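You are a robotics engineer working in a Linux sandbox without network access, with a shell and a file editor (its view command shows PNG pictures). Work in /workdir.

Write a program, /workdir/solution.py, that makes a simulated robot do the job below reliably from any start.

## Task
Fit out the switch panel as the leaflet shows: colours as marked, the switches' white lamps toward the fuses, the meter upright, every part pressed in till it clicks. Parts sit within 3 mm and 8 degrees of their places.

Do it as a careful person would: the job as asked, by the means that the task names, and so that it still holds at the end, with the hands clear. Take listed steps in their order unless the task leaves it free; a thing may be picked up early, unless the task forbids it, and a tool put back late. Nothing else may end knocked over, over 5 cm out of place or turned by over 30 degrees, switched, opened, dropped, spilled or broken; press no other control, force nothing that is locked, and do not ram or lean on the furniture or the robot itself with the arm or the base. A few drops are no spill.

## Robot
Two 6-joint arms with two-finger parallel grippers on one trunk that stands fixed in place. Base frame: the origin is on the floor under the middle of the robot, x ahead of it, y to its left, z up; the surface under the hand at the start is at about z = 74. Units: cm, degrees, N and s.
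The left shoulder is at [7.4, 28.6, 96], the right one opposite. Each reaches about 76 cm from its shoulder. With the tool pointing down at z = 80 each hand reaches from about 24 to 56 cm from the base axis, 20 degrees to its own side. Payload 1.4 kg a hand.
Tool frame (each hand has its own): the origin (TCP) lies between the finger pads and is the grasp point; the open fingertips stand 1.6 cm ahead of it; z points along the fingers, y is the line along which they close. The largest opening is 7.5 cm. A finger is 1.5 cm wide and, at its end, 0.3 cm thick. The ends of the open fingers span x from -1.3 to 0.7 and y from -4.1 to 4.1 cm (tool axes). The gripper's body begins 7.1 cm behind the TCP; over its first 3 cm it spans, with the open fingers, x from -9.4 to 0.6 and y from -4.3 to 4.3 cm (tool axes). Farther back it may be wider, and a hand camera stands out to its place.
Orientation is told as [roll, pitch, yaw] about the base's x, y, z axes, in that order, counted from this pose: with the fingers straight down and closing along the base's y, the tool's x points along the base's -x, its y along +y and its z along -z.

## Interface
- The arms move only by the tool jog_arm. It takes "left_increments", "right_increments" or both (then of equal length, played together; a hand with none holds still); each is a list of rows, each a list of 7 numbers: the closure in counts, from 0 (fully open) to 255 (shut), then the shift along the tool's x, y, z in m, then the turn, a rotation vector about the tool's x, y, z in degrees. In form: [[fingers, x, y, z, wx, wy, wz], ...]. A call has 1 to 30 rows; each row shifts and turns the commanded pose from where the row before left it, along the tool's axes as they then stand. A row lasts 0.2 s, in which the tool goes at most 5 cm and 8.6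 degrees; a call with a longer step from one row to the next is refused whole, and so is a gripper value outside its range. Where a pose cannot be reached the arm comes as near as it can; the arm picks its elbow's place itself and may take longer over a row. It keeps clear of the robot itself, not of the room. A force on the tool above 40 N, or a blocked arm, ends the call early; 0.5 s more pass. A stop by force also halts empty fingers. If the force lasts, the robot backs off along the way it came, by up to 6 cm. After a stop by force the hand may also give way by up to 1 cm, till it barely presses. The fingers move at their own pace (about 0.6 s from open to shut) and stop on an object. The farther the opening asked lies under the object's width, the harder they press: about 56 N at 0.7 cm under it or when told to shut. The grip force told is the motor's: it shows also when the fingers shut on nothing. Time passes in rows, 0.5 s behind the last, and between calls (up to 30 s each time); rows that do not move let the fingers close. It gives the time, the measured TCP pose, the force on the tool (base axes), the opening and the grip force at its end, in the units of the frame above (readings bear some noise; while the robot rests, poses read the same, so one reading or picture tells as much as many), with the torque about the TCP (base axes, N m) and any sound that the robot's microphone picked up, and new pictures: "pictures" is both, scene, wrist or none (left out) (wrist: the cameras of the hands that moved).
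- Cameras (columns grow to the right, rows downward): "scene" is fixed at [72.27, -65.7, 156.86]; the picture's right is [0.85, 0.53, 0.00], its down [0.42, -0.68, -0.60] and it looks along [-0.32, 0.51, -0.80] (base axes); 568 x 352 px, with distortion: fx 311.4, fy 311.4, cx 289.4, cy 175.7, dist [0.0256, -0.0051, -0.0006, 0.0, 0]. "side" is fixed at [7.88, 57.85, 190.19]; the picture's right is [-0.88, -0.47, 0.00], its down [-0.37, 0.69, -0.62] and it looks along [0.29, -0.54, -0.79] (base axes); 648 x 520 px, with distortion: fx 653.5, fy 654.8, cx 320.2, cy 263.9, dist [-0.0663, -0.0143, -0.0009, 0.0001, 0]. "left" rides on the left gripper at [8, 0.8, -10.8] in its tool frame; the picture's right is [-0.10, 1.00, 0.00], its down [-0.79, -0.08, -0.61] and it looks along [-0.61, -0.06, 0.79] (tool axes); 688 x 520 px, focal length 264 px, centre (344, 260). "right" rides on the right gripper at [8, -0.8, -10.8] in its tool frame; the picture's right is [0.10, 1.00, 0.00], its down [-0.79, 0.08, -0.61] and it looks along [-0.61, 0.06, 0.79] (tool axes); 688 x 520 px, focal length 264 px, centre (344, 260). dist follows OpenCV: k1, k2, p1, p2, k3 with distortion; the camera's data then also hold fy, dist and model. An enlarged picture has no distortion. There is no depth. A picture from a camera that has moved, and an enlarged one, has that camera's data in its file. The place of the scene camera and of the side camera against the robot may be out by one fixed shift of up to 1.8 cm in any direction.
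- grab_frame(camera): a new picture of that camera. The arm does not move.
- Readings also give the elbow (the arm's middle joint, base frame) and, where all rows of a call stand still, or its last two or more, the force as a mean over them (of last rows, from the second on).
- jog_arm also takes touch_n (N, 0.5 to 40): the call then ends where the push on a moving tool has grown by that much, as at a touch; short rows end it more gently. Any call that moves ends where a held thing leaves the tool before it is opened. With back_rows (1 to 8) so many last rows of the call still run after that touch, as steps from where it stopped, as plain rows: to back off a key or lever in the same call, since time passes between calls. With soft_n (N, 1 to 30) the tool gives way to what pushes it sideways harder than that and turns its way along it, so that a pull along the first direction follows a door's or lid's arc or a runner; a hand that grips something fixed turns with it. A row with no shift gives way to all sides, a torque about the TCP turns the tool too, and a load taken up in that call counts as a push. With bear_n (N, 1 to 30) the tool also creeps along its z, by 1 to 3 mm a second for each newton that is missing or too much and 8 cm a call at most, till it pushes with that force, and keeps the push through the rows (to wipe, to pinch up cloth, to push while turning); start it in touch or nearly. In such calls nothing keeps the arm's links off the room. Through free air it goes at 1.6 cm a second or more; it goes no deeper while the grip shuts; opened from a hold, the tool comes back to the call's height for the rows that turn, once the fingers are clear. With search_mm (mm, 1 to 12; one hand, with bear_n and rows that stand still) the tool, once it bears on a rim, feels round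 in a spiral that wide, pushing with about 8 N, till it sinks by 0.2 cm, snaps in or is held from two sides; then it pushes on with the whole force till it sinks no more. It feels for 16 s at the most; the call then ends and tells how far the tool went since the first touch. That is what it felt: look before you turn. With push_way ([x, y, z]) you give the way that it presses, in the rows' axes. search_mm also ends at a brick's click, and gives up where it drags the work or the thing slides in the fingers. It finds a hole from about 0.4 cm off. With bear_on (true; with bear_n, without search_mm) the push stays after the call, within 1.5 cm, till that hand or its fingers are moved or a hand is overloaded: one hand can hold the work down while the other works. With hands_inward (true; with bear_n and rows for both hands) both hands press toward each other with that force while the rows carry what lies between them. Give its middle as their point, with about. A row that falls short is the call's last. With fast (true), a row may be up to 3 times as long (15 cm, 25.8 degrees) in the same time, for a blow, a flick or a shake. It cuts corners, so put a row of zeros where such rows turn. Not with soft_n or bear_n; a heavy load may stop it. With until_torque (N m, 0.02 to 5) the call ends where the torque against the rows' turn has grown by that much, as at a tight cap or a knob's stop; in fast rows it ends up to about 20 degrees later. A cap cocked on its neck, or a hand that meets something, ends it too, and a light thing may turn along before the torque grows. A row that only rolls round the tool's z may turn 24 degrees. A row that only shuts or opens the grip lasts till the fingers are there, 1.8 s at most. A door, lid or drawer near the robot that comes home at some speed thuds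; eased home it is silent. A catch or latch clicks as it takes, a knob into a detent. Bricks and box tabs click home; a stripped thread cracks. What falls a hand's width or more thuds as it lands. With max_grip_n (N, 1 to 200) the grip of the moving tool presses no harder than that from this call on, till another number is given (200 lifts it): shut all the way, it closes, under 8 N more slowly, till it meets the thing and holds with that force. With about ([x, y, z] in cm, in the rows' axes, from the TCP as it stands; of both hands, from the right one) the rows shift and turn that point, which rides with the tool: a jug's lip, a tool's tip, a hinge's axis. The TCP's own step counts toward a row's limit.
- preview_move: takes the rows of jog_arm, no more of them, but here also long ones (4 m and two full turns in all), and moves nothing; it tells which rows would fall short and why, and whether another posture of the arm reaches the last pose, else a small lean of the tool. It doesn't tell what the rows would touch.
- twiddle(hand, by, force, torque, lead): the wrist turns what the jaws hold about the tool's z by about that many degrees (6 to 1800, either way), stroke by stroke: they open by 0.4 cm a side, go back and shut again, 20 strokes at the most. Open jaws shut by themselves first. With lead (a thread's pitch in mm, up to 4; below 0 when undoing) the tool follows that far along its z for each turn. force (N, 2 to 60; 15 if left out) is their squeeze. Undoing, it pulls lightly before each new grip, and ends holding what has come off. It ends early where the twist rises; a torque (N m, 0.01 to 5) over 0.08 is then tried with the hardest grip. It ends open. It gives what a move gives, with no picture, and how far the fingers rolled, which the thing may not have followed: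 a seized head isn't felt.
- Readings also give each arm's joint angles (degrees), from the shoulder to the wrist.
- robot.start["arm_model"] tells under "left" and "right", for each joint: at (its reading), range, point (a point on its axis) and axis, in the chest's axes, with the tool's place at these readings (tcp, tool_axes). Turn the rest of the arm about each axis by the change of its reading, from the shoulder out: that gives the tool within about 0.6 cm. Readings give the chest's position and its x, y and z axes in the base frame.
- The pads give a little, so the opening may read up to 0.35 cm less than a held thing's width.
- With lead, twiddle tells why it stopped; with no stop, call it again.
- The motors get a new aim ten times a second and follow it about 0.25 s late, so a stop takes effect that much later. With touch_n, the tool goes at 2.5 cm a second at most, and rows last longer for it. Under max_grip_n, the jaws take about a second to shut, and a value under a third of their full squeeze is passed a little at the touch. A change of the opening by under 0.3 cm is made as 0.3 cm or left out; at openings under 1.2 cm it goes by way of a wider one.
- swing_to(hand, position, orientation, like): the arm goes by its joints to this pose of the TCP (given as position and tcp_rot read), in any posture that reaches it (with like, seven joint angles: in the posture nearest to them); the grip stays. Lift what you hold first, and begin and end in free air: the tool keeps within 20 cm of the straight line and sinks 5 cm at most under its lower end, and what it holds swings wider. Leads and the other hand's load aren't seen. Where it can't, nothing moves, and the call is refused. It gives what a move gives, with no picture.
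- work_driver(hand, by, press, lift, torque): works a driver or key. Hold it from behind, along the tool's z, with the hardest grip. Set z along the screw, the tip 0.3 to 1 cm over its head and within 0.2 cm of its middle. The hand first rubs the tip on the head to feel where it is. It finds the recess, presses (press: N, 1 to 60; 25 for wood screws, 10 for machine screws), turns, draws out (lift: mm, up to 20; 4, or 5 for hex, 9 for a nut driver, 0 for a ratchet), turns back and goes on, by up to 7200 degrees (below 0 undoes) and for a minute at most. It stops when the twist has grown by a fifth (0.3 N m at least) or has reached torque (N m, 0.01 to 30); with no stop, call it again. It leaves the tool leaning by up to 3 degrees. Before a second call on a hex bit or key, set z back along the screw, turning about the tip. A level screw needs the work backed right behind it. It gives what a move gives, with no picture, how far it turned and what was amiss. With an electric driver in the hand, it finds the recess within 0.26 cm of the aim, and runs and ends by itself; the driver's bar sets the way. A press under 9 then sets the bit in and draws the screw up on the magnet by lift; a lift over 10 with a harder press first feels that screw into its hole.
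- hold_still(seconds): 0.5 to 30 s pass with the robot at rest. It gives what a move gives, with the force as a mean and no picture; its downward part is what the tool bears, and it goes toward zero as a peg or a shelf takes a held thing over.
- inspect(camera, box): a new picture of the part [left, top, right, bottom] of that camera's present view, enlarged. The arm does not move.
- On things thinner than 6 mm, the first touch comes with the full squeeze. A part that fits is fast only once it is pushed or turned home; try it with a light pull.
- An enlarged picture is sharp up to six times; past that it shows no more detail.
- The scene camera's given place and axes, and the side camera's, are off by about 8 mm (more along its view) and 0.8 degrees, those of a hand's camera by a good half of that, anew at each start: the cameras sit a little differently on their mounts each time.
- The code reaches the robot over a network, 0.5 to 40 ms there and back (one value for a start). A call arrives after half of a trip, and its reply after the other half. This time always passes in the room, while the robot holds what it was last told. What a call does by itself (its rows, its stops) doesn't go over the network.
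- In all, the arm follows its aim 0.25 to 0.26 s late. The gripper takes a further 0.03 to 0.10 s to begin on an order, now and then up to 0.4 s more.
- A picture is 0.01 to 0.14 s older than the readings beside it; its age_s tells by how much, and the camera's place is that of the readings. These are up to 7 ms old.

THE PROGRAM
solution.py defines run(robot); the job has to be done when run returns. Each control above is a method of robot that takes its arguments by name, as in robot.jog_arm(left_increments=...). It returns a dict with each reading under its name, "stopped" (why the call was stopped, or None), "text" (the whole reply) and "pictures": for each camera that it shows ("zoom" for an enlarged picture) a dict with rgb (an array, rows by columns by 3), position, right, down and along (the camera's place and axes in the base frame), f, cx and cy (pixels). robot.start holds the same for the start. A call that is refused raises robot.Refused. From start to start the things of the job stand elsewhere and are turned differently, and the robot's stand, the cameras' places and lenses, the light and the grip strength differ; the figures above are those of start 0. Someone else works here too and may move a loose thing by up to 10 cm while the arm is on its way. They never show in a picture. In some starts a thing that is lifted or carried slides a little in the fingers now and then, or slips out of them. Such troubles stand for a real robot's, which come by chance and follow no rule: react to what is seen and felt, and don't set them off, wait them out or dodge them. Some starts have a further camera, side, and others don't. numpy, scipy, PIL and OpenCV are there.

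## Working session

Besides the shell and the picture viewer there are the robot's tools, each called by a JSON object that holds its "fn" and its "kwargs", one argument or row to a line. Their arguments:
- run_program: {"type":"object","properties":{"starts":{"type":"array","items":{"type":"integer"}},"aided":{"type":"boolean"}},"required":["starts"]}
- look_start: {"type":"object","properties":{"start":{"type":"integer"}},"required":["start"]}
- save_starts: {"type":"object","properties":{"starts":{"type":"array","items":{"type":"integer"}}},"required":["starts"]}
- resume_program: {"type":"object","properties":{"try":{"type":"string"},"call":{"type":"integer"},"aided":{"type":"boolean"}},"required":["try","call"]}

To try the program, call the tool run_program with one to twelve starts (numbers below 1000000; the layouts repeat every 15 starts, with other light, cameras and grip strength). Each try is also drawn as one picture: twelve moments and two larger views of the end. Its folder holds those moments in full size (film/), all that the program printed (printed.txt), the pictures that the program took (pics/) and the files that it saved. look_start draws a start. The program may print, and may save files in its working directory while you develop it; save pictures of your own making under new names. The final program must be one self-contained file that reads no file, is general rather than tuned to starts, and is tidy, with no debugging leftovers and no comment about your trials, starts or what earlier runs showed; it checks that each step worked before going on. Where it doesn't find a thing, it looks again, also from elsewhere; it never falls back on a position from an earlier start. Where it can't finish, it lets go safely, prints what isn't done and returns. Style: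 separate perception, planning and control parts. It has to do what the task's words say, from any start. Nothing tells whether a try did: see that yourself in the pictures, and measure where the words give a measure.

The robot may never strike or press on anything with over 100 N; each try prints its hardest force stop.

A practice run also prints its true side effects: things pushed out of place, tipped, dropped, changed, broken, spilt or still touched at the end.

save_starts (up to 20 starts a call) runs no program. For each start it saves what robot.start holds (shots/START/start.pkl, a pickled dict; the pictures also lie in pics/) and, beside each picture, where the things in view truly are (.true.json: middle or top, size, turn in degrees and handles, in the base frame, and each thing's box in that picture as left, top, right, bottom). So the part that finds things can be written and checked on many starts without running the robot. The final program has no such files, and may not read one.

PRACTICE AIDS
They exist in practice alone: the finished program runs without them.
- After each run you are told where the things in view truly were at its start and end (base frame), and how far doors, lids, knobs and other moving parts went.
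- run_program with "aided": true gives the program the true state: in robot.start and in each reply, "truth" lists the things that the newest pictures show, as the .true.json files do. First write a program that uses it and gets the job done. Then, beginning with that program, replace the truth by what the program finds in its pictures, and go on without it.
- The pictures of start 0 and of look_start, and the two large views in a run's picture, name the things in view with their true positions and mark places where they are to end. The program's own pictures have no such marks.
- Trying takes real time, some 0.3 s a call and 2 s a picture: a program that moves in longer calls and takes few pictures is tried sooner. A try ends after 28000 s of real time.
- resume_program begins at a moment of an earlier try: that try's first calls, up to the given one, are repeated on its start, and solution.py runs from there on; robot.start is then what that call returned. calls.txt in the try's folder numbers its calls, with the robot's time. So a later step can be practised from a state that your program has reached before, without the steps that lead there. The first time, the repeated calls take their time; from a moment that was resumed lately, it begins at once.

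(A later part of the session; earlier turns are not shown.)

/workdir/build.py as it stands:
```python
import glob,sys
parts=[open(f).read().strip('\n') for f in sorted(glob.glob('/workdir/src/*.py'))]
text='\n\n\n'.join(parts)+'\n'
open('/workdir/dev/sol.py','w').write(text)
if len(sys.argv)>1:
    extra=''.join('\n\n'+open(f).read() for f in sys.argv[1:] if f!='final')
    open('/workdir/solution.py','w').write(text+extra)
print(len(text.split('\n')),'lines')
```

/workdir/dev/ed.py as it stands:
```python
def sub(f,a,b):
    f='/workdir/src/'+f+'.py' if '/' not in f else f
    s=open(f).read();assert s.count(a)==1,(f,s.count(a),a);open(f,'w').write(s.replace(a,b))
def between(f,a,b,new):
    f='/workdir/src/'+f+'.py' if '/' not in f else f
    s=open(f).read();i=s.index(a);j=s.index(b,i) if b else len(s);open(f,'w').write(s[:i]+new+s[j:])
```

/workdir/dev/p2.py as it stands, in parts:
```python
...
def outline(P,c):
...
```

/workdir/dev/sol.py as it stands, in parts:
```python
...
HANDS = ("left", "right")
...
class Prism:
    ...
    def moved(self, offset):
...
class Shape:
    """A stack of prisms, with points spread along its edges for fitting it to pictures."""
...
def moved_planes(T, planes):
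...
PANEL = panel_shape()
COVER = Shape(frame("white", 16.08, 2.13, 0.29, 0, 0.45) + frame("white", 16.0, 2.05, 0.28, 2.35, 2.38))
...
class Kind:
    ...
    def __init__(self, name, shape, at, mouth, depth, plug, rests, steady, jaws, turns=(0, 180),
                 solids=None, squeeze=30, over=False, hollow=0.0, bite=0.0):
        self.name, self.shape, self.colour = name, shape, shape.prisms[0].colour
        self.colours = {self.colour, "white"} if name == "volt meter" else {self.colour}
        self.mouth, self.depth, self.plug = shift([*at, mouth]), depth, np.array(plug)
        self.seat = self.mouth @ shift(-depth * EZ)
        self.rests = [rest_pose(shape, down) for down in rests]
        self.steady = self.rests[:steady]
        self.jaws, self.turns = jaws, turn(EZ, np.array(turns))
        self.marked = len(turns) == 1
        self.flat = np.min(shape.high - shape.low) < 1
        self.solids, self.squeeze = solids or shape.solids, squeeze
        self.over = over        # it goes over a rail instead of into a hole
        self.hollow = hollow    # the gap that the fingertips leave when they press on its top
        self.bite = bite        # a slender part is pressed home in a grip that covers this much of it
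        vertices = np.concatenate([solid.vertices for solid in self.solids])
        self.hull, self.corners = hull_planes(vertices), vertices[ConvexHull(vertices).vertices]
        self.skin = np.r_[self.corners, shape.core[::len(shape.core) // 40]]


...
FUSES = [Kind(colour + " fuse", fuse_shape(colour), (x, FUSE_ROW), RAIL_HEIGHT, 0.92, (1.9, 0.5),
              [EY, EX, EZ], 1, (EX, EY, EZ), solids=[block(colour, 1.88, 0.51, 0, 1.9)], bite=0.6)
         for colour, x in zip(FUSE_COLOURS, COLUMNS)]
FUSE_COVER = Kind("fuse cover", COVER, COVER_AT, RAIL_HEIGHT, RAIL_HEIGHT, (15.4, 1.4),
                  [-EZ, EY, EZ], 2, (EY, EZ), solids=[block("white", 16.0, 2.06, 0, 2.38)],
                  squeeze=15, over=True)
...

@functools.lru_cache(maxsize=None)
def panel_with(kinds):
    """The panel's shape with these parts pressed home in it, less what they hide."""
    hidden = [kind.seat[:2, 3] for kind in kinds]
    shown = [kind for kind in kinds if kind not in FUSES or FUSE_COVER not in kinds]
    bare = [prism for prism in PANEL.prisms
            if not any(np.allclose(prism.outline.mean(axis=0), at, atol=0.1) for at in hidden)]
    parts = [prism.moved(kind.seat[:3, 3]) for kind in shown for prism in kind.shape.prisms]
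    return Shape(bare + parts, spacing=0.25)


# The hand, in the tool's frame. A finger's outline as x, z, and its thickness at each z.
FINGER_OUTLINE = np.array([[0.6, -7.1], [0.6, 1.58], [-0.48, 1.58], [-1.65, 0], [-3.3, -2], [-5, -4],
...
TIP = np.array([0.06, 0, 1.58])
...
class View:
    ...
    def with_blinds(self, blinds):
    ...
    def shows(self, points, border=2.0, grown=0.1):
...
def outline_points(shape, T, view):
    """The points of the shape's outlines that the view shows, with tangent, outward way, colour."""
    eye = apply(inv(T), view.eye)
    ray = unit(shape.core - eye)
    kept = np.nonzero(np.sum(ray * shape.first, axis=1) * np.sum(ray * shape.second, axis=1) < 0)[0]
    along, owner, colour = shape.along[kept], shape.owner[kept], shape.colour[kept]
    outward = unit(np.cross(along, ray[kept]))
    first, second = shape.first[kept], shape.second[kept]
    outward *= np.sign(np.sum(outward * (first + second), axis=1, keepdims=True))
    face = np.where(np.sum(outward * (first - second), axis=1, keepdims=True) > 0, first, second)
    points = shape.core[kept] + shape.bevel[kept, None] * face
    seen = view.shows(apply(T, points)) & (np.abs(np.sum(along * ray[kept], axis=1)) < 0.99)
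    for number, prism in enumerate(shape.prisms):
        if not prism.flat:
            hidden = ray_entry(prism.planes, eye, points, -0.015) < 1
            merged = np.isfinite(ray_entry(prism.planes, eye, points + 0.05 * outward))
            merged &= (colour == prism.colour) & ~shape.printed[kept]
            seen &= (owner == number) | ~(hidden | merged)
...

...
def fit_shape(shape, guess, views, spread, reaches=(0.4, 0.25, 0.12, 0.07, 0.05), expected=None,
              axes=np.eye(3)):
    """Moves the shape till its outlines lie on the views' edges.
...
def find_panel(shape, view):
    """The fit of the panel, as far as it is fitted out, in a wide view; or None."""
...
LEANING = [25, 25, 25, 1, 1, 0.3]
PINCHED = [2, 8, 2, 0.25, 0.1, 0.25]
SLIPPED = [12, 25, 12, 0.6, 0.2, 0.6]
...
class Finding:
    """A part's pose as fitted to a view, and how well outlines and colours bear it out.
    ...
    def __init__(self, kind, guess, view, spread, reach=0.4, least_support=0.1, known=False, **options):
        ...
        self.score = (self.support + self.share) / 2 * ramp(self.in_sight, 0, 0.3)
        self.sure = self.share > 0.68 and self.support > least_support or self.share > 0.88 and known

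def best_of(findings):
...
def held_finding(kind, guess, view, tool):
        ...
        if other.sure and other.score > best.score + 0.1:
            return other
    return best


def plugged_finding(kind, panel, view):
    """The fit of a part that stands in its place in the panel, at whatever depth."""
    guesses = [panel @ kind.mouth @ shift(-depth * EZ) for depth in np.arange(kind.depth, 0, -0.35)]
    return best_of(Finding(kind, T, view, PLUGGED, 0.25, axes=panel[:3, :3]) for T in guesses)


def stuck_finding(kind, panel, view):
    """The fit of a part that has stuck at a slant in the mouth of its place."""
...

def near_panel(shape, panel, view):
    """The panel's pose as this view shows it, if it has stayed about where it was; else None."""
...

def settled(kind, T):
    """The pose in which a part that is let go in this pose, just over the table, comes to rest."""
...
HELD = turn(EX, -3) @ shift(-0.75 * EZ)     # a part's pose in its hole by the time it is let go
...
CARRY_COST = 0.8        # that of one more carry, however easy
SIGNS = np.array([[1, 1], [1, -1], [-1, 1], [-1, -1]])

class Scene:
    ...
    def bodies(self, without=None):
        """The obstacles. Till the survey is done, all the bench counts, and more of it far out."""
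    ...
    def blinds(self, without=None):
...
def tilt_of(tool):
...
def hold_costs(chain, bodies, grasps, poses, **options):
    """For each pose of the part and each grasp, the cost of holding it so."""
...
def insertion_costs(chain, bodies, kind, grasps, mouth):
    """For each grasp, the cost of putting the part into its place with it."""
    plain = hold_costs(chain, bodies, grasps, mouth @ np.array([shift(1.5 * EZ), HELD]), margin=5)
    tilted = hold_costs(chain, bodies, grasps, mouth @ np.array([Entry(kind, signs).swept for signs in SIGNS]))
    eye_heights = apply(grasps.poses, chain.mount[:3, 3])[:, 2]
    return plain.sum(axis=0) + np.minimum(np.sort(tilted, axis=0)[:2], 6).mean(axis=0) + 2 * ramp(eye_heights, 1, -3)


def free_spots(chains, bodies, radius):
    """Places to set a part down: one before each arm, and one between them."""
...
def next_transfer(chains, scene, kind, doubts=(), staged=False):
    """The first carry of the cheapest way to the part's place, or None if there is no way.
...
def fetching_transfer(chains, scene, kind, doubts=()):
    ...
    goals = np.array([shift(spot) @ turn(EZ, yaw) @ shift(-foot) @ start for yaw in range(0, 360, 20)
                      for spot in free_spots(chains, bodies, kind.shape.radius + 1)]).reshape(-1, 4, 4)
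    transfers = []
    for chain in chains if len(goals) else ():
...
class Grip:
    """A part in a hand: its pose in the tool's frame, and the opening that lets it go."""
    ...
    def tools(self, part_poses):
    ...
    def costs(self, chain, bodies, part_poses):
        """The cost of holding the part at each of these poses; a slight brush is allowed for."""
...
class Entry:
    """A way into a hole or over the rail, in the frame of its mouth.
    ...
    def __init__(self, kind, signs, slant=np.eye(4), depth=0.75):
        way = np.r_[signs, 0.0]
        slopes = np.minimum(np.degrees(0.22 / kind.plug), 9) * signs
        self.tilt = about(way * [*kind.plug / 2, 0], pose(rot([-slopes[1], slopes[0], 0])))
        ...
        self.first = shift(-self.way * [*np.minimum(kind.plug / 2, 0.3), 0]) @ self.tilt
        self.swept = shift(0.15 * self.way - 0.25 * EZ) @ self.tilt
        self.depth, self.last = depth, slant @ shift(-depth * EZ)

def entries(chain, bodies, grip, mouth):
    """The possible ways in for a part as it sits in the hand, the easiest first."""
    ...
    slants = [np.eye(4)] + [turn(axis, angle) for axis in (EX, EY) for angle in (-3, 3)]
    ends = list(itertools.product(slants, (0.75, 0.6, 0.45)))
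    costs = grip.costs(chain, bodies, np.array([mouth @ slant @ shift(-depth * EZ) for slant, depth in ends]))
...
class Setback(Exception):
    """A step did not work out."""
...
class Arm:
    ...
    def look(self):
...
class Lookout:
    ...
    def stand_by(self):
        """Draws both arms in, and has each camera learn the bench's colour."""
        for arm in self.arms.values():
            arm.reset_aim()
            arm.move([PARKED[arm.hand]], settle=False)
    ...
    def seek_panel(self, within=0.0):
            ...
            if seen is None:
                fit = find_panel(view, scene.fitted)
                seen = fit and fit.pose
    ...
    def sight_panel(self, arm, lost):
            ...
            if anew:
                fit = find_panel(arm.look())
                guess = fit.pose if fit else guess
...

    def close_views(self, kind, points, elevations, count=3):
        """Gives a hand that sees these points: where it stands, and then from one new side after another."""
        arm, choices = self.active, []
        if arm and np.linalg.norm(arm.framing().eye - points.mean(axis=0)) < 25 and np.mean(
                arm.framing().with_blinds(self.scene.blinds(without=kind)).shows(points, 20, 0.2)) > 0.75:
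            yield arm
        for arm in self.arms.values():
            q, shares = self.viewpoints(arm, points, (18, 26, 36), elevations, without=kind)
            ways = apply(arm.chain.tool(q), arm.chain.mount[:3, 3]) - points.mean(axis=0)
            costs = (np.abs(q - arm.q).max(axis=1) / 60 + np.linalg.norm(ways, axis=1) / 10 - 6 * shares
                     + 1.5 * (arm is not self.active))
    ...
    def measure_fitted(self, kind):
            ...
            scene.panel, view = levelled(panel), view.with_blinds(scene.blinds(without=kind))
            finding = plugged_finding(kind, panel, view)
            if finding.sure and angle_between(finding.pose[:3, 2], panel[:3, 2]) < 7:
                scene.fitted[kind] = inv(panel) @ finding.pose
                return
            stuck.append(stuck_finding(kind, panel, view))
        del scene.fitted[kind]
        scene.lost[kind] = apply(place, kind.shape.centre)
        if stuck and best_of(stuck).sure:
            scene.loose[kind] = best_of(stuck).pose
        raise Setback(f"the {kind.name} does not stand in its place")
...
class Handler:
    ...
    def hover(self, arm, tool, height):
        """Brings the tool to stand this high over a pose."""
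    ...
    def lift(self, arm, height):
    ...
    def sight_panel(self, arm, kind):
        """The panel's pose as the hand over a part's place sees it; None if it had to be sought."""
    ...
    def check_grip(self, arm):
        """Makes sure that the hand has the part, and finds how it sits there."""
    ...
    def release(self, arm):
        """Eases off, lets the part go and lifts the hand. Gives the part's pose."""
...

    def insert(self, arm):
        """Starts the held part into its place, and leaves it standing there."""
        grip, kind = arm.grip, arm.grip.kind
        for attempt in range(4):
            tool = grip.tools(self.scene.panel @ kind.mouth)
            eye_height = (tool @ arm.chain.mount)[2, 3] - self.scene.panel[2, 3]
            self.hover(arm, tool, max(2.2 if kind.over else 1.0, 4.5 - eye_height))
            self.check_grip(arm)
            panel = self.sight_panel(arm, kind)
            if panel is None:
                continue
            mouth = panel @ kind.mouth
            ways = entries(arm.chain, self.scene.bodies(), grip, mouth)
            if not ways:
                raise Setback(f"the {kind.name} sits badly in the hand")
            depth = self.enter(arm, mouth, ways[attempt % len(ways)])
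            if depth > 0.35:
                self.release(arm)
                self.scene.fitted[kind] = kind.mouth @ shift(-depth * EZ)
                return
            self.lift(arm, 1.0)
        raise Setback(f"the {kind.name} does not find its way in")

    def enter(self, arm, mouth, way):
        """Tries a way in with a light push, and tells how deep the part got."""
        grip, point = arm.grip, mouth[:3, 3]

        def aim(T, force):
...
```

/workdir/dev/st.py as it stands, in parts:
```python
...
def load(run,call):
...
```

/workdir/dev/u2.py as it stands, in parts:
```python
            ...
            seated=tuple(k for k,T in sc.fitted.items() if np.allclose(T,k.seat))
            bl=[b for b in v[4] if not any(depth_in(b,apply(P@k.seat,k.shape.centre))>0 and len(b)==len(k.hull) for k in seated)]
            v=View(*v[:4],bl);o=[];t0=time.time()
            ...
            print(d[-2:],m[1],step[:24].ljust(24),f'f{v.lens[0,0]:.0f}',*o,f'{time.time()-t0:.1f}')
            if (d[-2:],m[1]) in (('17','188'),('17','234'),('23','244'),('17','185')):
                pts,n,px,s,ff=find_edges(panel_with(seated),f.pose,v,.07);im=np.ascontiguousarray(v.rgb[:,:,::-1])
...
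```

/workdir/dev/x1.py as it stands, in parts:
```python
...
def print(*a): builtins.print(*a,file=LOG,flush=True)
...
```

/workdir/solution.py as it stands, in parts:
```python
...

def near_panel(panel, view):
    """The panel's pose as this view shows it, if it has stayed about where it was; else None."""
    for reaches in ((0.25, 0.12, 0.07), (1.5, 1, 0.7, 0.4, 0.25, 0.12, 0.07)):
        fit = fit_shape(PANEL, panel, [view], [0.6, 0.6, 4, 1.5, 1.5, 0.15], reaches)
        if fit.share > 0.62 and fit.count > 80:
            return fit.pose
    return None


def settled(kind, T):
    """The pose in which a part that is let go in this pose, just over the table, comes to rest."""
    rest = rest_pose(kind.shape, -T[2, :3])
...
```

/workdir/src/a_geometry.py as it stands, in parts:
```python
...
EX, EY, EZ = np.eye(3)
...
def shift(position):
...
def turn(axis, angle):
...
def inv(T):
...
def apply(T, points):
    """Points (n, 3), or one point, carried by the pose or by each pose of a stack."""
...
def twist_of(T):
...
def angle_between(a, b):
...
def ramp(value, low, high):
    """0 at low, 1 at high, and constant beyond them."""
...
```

View /workdir/v/m.png

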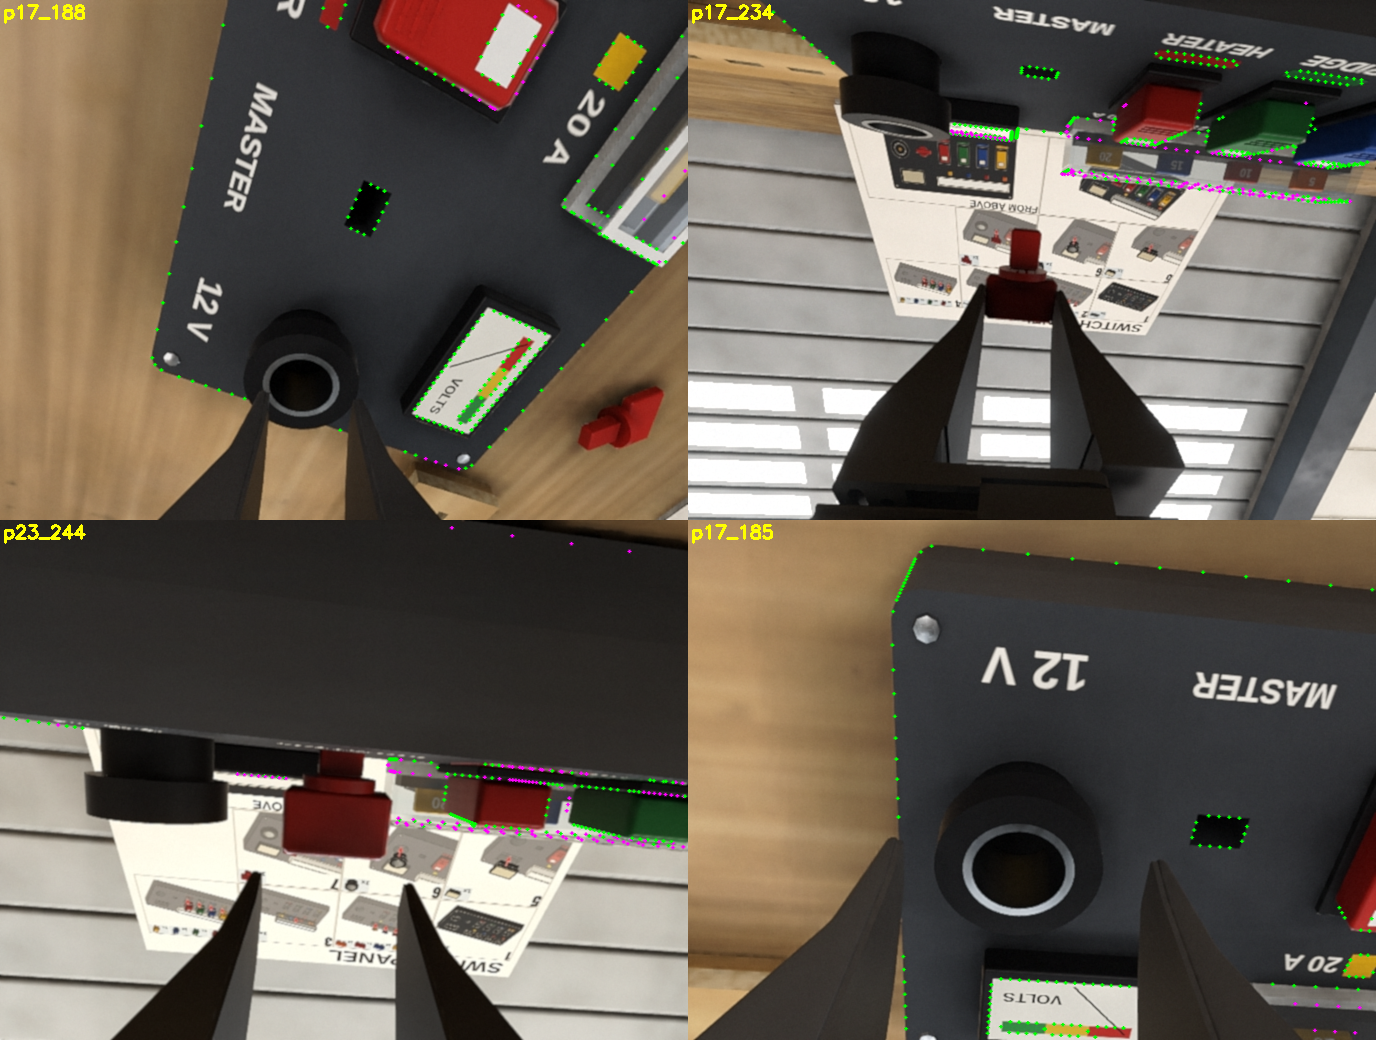

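```bash
cd /workdir && python3 - <<'EOF'
import sys;sys.path.insert(0,'dev')
from ed import *
between('d_catalogue','@functools.lru_cache','# The hand, in','''@functools.lru_cache(maxsize=None)
def panel_with(kinds):
    """The panel's shape with these parts pressed home; the clear cover and its contents left out."""
    filled = [kind.seat[:2, 3] for kind in kinds]
    shown = [kind for kind in kinds if FUSE_COVER not in kinds or kind not in [*FUSES, FUSE_COVER]]
    bare = [prism for prism in PANEL.prisms
            if not any(np.allclose(prism.outline.mean(axis=0), at, atol=0.1) for at in filled)]
    parts = [prism.moved(kind.seat[:3, 3]) for kind in shown for prism in kind.shape.prisms]
    return Shape(bare + parts, spacing=0.25)


''')
sub('dev/u2.py','len(b)==len(k.hull) for k in seated)]','len(b)==len(k.hull) and np.allclose(b[:,3],moved_planes(P@k.seat,k.hull)[:,3],atol=.3) for k in seated if k is not FUSE_COVER)]')
EOF
python3 build.py >/dev/null; cd dev; python3 u2.py | grep -v "push_home power"
```

```text
16 229  push_home volt meter    f611 sh1.00 n 78 [-0.04  0.01  0.02 -0.01] sh1.00 n 78 [-0.04  0.01  0.02 -0.01] 0.2
16 254  advance master key      f355 sh0.70 n369 [ 0.01  0.04 -0.05 -0.07] sh0.70 n369 [ 0.01  0.05 -0.05 -0.07] 0.3
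16 255  advance master key      f264 sh0.67 n415 [-0.05  0.05 -0.07 -0.07] sh0.67 n415 [-0.05  0.05 -0.07 -0.07] 0.2
16 260  push_home master key    f497 sh0.53 n277 [ 0.34  0.05 -0.04 -0.12] sh0.55 n278 [ 0.24  0.05 -0.03 -0.13] 0.2
17 175  push_home volt meter    f576 sh1.00 n 92 [-0.1  -0.03 -0.03 -0.03] sh1.00 n 92 [-0.1  -0.03 -0.03 -0.03] 0.1
17 234  advance master key      f334 sh0.74 n256 [ 0.02 -0.03  0.03 -0.05] sh0.74 n256 [ 0.02 -0.03  0.03 -0.05] 0.1
17 235  advance master key      f264 sh0.68 n306 [ 0.13 -0.03  0.02 -0.05] sh0.68 n306 [ 0.13 -0.03  0.02 -0.05] 0.1
17 244  push_home master key    f462 sh0.68 n183 [ 1.87 -0.21  0.31 -0.07] sh0.73 n184 [ 1.62 -0.21  0.31 -0.09] 0.1
18 313  advance master key      f339 sh0.74 n219 [ 0.04 -0.16  0.03 -0.1 ] sh0.74 n219 [ 0.02 -0.16  0.03 -0.1 ] 0.1
18 314  advance master key      f264 sh0.68 n263 [ 0.23 -0.17  0.02 -0.11] sh0.68 n263 [ 0.23 -0.17  0.02 -0.11] 0.1
20 230  advance master key      f372 sh0.72 n396 [-0.07  0.07  0.01 -0.1 ] sh0.72 n396 [-0.07  0.07  0.01 -0.1 ] 0.2
20 232  push_home master key    f516 sh0.60 n284 [ 0.41 -0.02 -0.01 -0.09] sh0.59 n280 [ 0.19 -0.02 -0.   -0.1 ] 0.1
20 233  push_home master key    f264 sh0.61 n410 [-0.09 -0.02  0.01 -0.11] sh0.60 n423 [-0.51 -0.04  0.01 -0.11] 0.1
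21 37  push_home red fuse      f825 sh1.00 n 38 [-0.05 -0.17  0.15  0.03] sh0.97 n 38 [-0.74 -0.38  0.42  0.05] 0.1
21 38  push_home red fuse      f264 sh0.81 n 53 [-1.82 -0.32 -0.1  -0.04] sh0.81 n 53 [-1.82 -0.32 -0.1  -0.04] 0.1
21 207  advance master key      f399 sh0.74 n393 [-0.27  0.    0.03 -0.07] sh0.74 n393 [-0.27  0.    0.03 -0.07] 0.2
21 217  advance master key      f382 sh0.74 n396 [-0.67  0.1   0.11 -0.07] sh0.74 n396 [-0.67  0.1   0.11 -0.07] 0.2
22 235  advance master key      f330 sh0.77 n254 [-0.04  0.01 -0.   -0.09] sh0.77 n254 [-0.04  0.01 -0.   -0.09] 0.1
22 236  advance master key      f264 sh0.71 n293 [-0.01  0.01 -0.01 -0.09] sh0.71 n293 [-0.01  0.01 -0.01 -0.09] 0.1
22 245  push_home master key    f470 sh0.82 n175 [ 1.25 -0.22  0.24 -0.13] sh0.75 n180 [ 1.23 -0.21  0.21 -0.14] 0.1
23 242  advance master key      f355 sh0.73 n252 [-0.21  0.01  0.03 -0.08] sh0.73 n252 [-0.21  0.01  0.03 -0.08] 0.1
23 244  push_home master key    f506 sh0.63 n146 [ 0.7  -0.01  0.17 -0.11] sh0.65 n144 [ 0.72 -0.01  0.19 -0.11] 0.1
23 245  push_home master key    f264 sh0.50 n318 [-0.9  -0.01  0.07 -0.11] sh0.49 n372 [-0.87 -0.    0.06 -0.09] 0.1
24 259  advance master key      f366 sh0.79 n243 [-0.02  0.12  0.04 -0.07] sh0.79 n243 [-0.02  0.12  0.04 -0.07] 0.1
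24 261  push_home master key    f513 sh0.81 n157 [ 1.08 -0.15  0.37 -0.09] sh0.81 n157 [ 1.18 -0.17  0.39 -0.09] 0.1
25 268  advance master key      f318 sh0.78 n254 [-0.37  0.01 -0.02 -0.13] sh0.78 n254 [-0.36  0.01 -0.02 -0.13] 0.1
25 269  advance master key      f264 sh0.72 n275 [-0.41  0.01 -0.02 -0.13] sh0.72 n275 [-0.42  0.01 -0.02 -0.13] 0.1
25 322  push_home master key    f566 sh0.71 n136 [ 0.9  -0.11  0.27 -0.05] sh0.71 n136 [ 0.9  -0.11  0.27 -0.05] 0.1
26 203  advance master key      f361 sh0.75 n371 [ 0.18 -0.05 -0.1  -0.08] sh0.75 n371 [ 0.19 -0.05 -0.11 -0.08] 0.2
26 204  advance master key      f264 sh0.69 n413 [ 0.3  -0.06 -0.11 -0.09] sh0.69 n413 [ 0.31 -0.06 -0.11 -0.09] 0.2
26 209  push_home master key    f506 sh0.64 n173 [ 0.6  -0.09  0.3  -0.06] sh0.65 n173 [-4.52  0.21  0.47 -0.06] 0.1
27 238  advance master key      f324 sh0.73 n395 [-0.04 -0.1  -0.03 -0.19] sh0.73 n395 [-0.04 -0.1  -0.03 -0.19] 0.2
27 239  advance master key      f264 sh0.67 n416 [-0.   -0.1  -0.03 -0.2 ] sh0.67 n416 [-0.   -0.1  -0.03 -0.2 ] 0.2
```

```bash
cd /workdir && python3 - <<'EOF'
import sys;sys.path.insert(0,'dev')
from ed import *
sub('e_vision','''    for number, prism in enumerate(shape.prisms):
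        if not prism.flat:''','''    seen &= ~shape.printed[kept] | (np.abs(ray[kept, 2]) > 0.2)
    for number, prism in enumerate(shape.prisms):
        if not prism.flat:''')
sub('dev/u2.py',"(('17','188'),('17','234'),('23','244'),('17','185'))","(('16','254'),('17','234'),('27','238'),('18','313'))")
EOF
python3 build.py >/dev/null; cd dev; python3 u2.py | grep "advance"; cd ..;  python3 mont.py v/m.png 2 688 v/p16_254.png v/p17_234.png v/p27_238.png v/p18_313.png
```

```text
16 254  advance master key      f355 sh0.69 n254 [ 0.06  0.04 -0.08 -0.09] sh0.67 n254 [ 0.15  0.04 -0.09 -0.1 ] 0.3
16 255  advance master key      f264 sh0.69 n285 [-0.02  0.05 -0.09 -0.1 ] sh0.67 n277 [ 0.    0.05 -0.09 -0.11] 0.2
17 234  advance master key      f334 sh0.75 n158 [ 0.13 -0.03  0.02 -0.06] sh0.75 n158 [ 0.13 -0.03  0.02 -0.06] 0.1
17 235  advance master key      f264 sh0.68 n193 [ 0.19 -0.03  0.   -0.07] sh0.69 n194 [ 0.2  -0.03 -0.   -0.07] 0.1
18 313  advance master key      f339 sh0.75 n122 [ 0.42 -0.17  0.   -0.11] sh0.75 n122 [ 0.44 -0.18 -0.   -0.11] 0.1
18 314  advance master key      f264 sh0.66 n145 [ 0.41 -0.18  0.01 -0.12] sh0.66 n145 [ 0.41 -0.17  0.01 -0.12] 0.1
20 230  advance master key      f372 sh0.71 n271 [-0.07  0.07 -0.   -0.12] sh0.72 n271 [-0.03  0.07 -0.01 -0.12] 0.2
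21 207  advance master key      f399 sh0.75 n261 [-0.18 -0.    0.01 -0.08] sh0.74 n258 [-0.18 -0.    0.01 -0.08] 0.1
21 217  advance master key      f382 sh0.75 n272 [-0.63  0.1   0.1  -0.08] sh0.75 n272 [-0.63  0.1   0.1  -0.08] 0.1
22 235  advance master key      f330 sh0.76 n159 [ 0.04  0.01 -0.01 -0.1 ] sh0.76 n159 [ 0.04  0.01 -0.01 -0.1 ] 0.1
22 236  advance master key      f264 sh0.72 n184 [ 0.07  0.01 -0.02 -0.1 ] sh0.71 n184 [ 0.07  0.01 -0.02 -0.11] 0.1
23 242  advance master key      f355 sh0.75 n158 [-0.12  0.01  0.01 -0.09] sh0.75 n158 [-0.12  0.01  0.01 -0.09] 0.1
24 259  advance master key      f366 sh0.75 n151 [ 0.01  0.11  0.04 -0.08] sh0.75 n151 [ 0.01  0.11  0.04 -0.08] 0.1
25 268  advance master key      f318 sh0.75 n160 [-0.24  0.01 -0.02 -0.14] sh0.74 n160 [-0.25  0.01 -0.02 -0.14] 0.1
25 269  advance master key      f264 sh0.72 n171 [-0.25  0.   -0.03 -0.14] sh0.72 n170 [-0.27  0.   -0.02 -0.14] 0.1
26 203  advance master key      f361 sh0.76 n255 [ 0.28 -0.05 -0.12 -0.08] sh0.76 n255 [ 0.28 -0.05 -0.12 -0.08] 0.1
26 204  advance master key      f264 sh0.74 n283 [ 0.33 -0.05 -0.12 -0.09] sh0.73 n278 [ 0.34 -0.05 -0.12 -0.09] 0.1
27 238  advance master key      f324 sh0.73 n271 [-0.   -0.1  -0.04 -0.2 ] sh0.73 n271 [ 0.02 -0.1  -0.04 -0.2 ] 0.1
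27 239  advance master key      f264 sh0.68 n283 [ 0.06 -0.1  -0.05 -0.2 ] sh0.68 n279 [ 0.23 -0.1  -0.07 -0.25] 0.1
```

View /workdir/v/m.png

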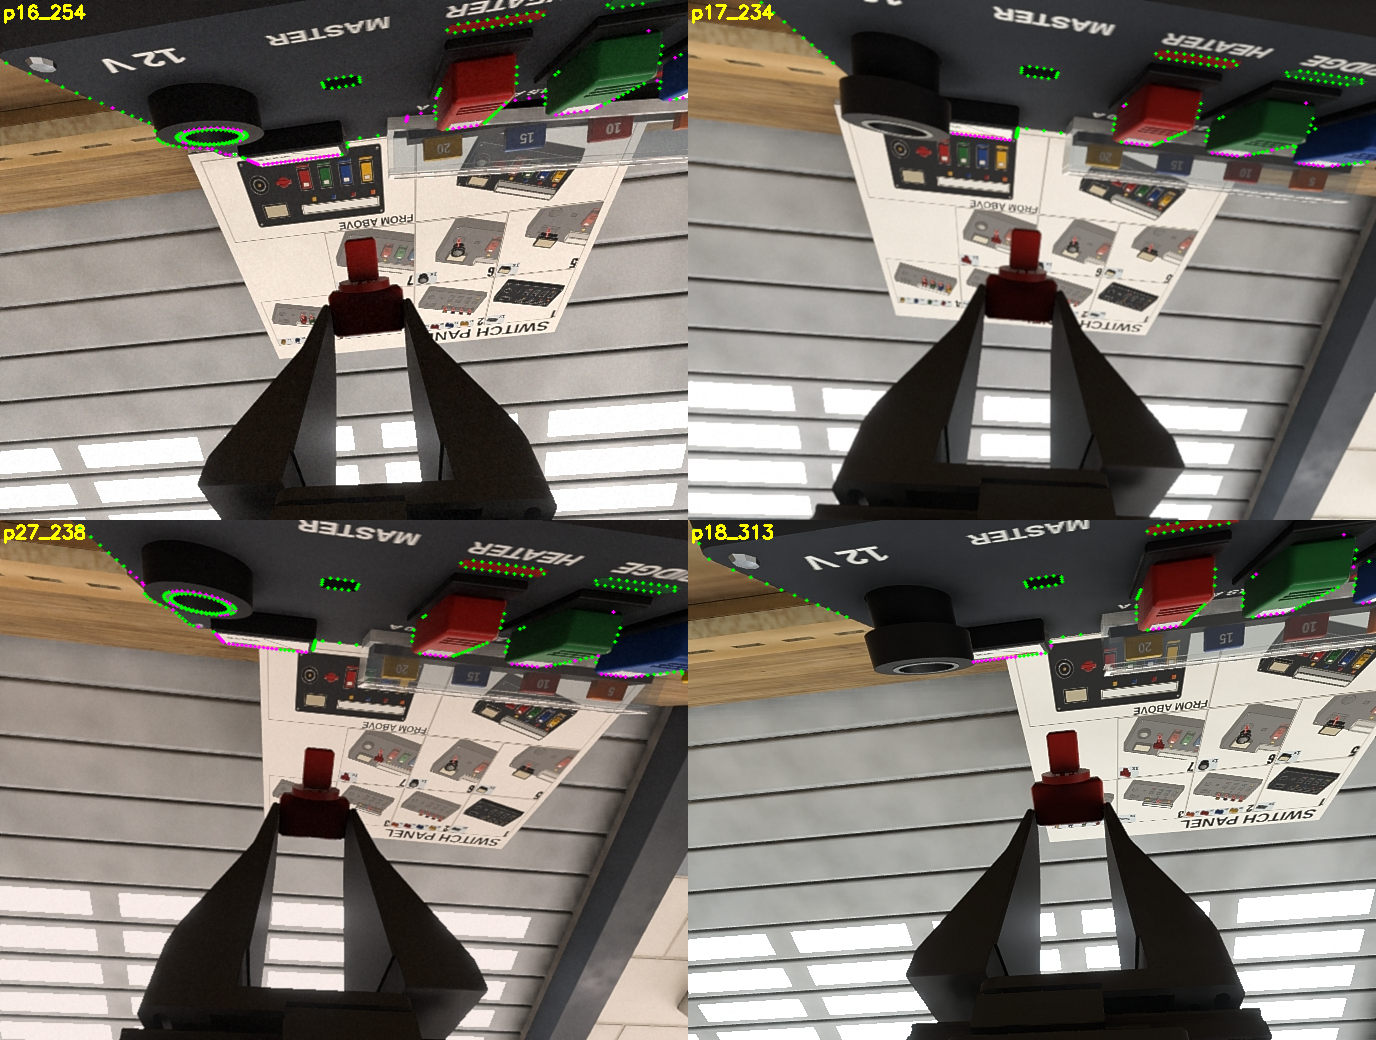

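```bash
cd /workdir && python3 - <<'EOF'
import sys;sys.path.insert(0,'dev')
from ed import *
sub('e_vision','''    seen &= ~shape.printed[kept] | (np.abs(ray[kept, 2]) > 0.2)
''','')
between('f3_recognising','def near_panel(','def settled(','''def near_panel(panel, view):
    """The panel's pose as this view shows it, if it has stayed about where it was; else None."""
    for spread, reaches, least in (([0.6, 0.6, 1.2, 0.4, 0.4, 0.15], (0.25, 0.12, 0.07), 35),
                                   ([0.6, 0.6, 4, 1.5, 1.5, 0.15], (1.5, 1, 0.7, 0.4, 0.25, 0.12, 0.07), 55)):
        fit = fit_shape(PANEL, panel, [view], spread, reaches)
        if fit.count > least and fit.share > np.interp(fit.count, [50, 100], [0.8, 0.62]):
            return fit.pose
    return None


''')
sub('i_looking','fit = find_panel(view, scene.fitted)','fit = find_panel(panel_with(tuple(scene.fitted)), view)')
sub('i_looking','fit = find_panel(arm.look())','fit = find_panel(PANEL, arm.look())')
# held part: keep its pose unless the picture shows a change
sub('f3_recognising','''PINCHED = [2, 8, 2, 0.25, 0.1, 0.25]''','''GRIPPED = [0.3, 0.3, 0.3, 0.02, 0.02, 0.02]
PINCHED = [2, 4, 2, 0.25, 0.1, 0.25]''')
sub('f3_recognising','''            return other
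    return best
''','''            return other
    unmoved = Finding(kind, guess, view, GRIPPED, 0.12, **options)
    return unmoved if unmoved.sure and unmoved.share > best.share - 0.06 else best
''')
# the cover's colour does not count once it is known
sub('f3_recognising','''        self.sure = self.share > 0.68 and self.support > least_support or self.share > 0.88 and known''',
'''        outlined = known and self.share > (0.74 if kind.clear else 0.88)
        self.sure = outlined or self.share > 0.68 and self.support > least_support''')
sub('f3_recognising','''PLUGGED, 0.25, axes=panel[:3, :3])''','''PLUGGED, 0.25, known=kind.clear, axes=panel[:3, :3])''')
sub('f3_recognising','''def stuck_finding(''','''def stands_in(kind, T):
    """Whether a part with this pose in the panel's frame has gone into its place, and straight."""
    slant = np.abs(T[2, :2])
    return np.all((slant < 0.12) & (slant * kind.plug < 0.38)) and T[2, 3] < kind.mouth[2, 3] - 0.2


def stuck_finding(''')
sub('d_catalogue','''        self.marked = len(turns) == 1
''','''        self.marked = len(turns) == 1
        self.clear = shape is COVER
''')
between('i_looking','    def close_views(','        for arm in self.arms.values():\n            q, shares','''    def close_views(self, kind, points, elevations, count=3):
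        """Gives a hand that sees these points: where it stands, and then from one new side after another."""
        arm, choices = self.active, []
        if arm:
            framing = arm.framing().with_blinds(self.scene.blinds(without=kind))
            way = framing.eye - points.mean(axis=0)
            if (np.linalg.norm(way) < 25 and angle_between(way, EZ) < 72
                    and np.mean(framing.shows(points, 20, 0.2)) > 0.75):
                yield arm
''')
between('i_looking','            finding = plugged_finding(kind, panel, view)','        del scene.fitted','''            finding = plugged_finding(kind, panel, view)
            if finding.sure and stands_in(kind, inv(panel) @ finding.pose):
                scene.fitted[kind] = inv(panel) @ finding.pose
                return
            stuck += [finding, stuck_finding(kind, panel, view)]
''')
sub('i_looking','''        if stuck and best_of(stuck).sure:
            scene.loose[kind] = best_of(stuck).pose''','''        finding = best_of(finding for finding in stuck if finding.sure)
        if finding:
            scene.loose[kind] = finding.pose''')
# the cover's way in
sub('g3_transfers','''    plain = hold_costs(chain, bodies, grasps, mouth @ np.array([shift(1.5 * EZ), HELD]), margin=5)
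    tilted = hold_costs(chain, bodies, grasps, mouth @ np.array([Entry(kind, signs).swept for signs in SIGNS]))
    eye_heights = apply(grasps.poses, chain.mount[:3, 3])[:, 2]
    return plain.sum(axis=0) + np.minimum(np.sort(tilted, axis=0)[:2], 6).mean(axis=0) + 2 * ramp(eye_heights, 1, -3)
''','''    def costs(poses, **options):
        return hold_costs(chain, bodies, grasps, mouth @ np.array(poses), **options)

    plain = costs([shift(1.5 * EZ), HELD], margin=5).sum(axis=0)
    if kind.over:
        slanted = [shift(height * EZ) @ turn(EX, COVER_SLANT) for height in (1.5, -0.6)]
        plain = np.minimum(plain, costs(slanted, margin=5).sum(axis=0) + 0.5)
    tilted = np.sort(costs([Entry(kind, signs).swept for signs in SIGNS]), axis=0)[:2]
    eye_heights = apply(grasps.poses, chain.mount[:3, 3])[:, 2]
    off_centre = np.abs(apply(grasps.poses, TIP)[:, 0])
    return (plain + np.minimum(tilted, 6).mean(axis=0) + 2 * ramp(eye_heights, 1, -3)
            + 2.5 * ramp(off_centre, 2.5, 8))
''')
sub('g3_transfers','''SIGNS = np.array''','''COVER_SLANT = 7         # degrees by which the cover may lean on its way in, to be within reach
SIGNS = np.array''')
sub('g3_transfers','''        slopes = np.minimum(np.degrees(0.22 / kind.plug), 9) * signs''','''        lead = np.array([0.5, 0.2] if kind.over else [0.22, 0.22])
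        slopes = np.minimum(np.degrees(lead / kind.plug), 9) * signs''')
sub('g3_transfers','''        self.swept = shift(0.15 * self.way - 0.25 * EZ) @ self.tilt''','''        self.swept = shift(0.15 * self.way - (lead[0] + 0.03) * EZ) @ self.tilt''')
sub('g3_transfers','''    ends = list(itertools.product(slants, (0.75, 0.6, 0.45)))''','''    slants += [turn(EX, COVER_SLANT)] * kind.over
    ends = list(itertools.product(slants, (0.75, 0.6, 0.45)))''')
between('j_handling','    def insert(','    def enter(','''    def insert(self, arm):
        """Starts the held part into its place, and leaves it standing there."""
        scene, grip, kind = self.scene, arm.grip, arm.grip.kind

        def way_in(panel, attempt):
            ways = entries(arm.chain, scene.bodies(), grip, panel @ kind.mouth)
            if not ways:
                raise Setback(f"the {kind.name} sits badly in the hand")
            return ways[attempt % len(ways)]

        for attempt in range(4):
            tool = grip.tools(scene.panel @ kind.mouth @ way_in(scene.panel, attempt).slant)
            eye_height = (tool @ arm.chain.mount)[2, 3] - scene.panel[2, 3]
            self.hover(arm, tool, max(2.2 if kind.over else 1.0, 4.5 - eye_height))
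            self.check_grip(arm)
            panel = self.sight_panel(arm, kind)
            if panel is None:
                continue
            depth = self.enter(arm, panel @ kind.mouth, way_in(panel, attempt))
            if depth > 0.35:
                self.release(arm)
                scene.fitted[kind] = kind.mouth @ shift(-depth * EZ)
                return
            self.lift(arm, 1.0)
        raise Setback(f"the {kind.name} does not find its way in")

''')
sub('g3_transfers','''        self.depth, self.last = depth, slant @ shift(-depth * EZ)''','''        self.slant, self.last = slant, slant @ shift(-depth * EZ)''')
# no fetching to where it already is
sub('g3_transfers','''                      for spot in free_spots(chains, bodies, kind.shape.radius + 1)]).reshape(-1, 4, 4)''','''                      for spot in free_spots(chains, bodies, kind.shape.radius + 1)
                      if np.linalg.norm(spot - foot) > 4]).reshape(-1, 4, 4)''')
EOF
grep -n "\.depth" src/*.py | cut -c1-140; python3 build.py > /dev/null; cd dev; cat > u3.py <<'EOF'
from st import *
for run,c in (('027_start19',736),('027_start19',626),('027_start16',527),('027_start16',462)):
    ch,sc=load(run,c);k=FUSE_COVER
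    for dx in (0,1,2):
        sc.panel=shift([dx and 1,0,0])@sc.panel
        t=next_transfer(ch,sc,k);print(run,dx,t and (t.purpose,t.hand,round(t.cost,1),apply(t.grasp,TIP),tilt_of(t.goal@t.grasp)))
        if t and t.purpose=='fit':
            w=entries(ch[HANDS.index(t.hand)],sc.bodies(without=k),Grip(k,inv(t.grasp),t.width,t.opening),sc.panel@k.mouth);print([(x.way[:2],twist_of(x.last)[[0,1,5]]) for x in w])
EOF
python3 u3.py
```

```text
src/d_catalogue.py:75:        self.mouth, self.depth, self.plug = shift([*at, mouth]), depth, np.array(plug)
src/f3_recognising.py:119:    guesses = [panel @ kind.mouth @ shift(-depth * EZ) for depth in np.arange(kind.depth, 0, -0.35)]
027_start19 0 ('turn', 'right', np.float64(0.9), array([0.  , 0.  , 0.55]), np.float64(6.000000000000026))
027_start19 1 ('turn', 'right', np.float64(0.9), array([0.  , 0.  , 0.55]), np.float64(6.000000000000026))
027_start19 2 ('turn', 'right', np.float64(0.9), array([0.  , 0.  , 0.55]), np.float64(0.0))
027_start19 0 None
027_start19 1 None
027_start19 2 None
027_start16 0 ('fit', 'right', np.float64(0.0), array([0.  , 0.  , 1.62]), np.float64(24.000000000000004))
[(array([1., 1.]), array([ 0.  ,  0.  , -0.75])), (array([-1.,  1.]), array([ 0.  ,  0.  , -0.75])), (array([-1., -1.]), array([ 0.  ,  0.  , -0.75]))]
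027_start16 1 ('fit', 'right', np.float64(0.0), array([0.  , 0.  , 1.62]), np.float64(11.999999999999988))
[(array([1., 1.]), array([ 7.  ,  0.  , -0.74])), (array([-1.,  1.]), array([ 7.  ,  0.  , -0.74]))]
027_start16 2 ('fit', 'right', np.float64(0.0), array([0.  , 0.  , 1.62]), np.float64(11.999999999999988))
[(array([1., 1.]), array([ 7.  ,  0.  , -0.74])), (array([-1.,  1.]), array([ 7.  ,  0.  , -0.74]))]
027_start16 0 ('turn', 'right', np.float64(3.8), array([8.34, 0.  , 0.76]), np.float64(35.999999999999986))
027_start16 1 ('turn', 'right', np.float64(4.7), array([7.15, 0.  , 2.04]), np.float64(42.0))
027_start16 2 ('turn', 'right', np.float64(5.6), array([7.15, 0.  , 2.04]), np.float64(42.0))
```

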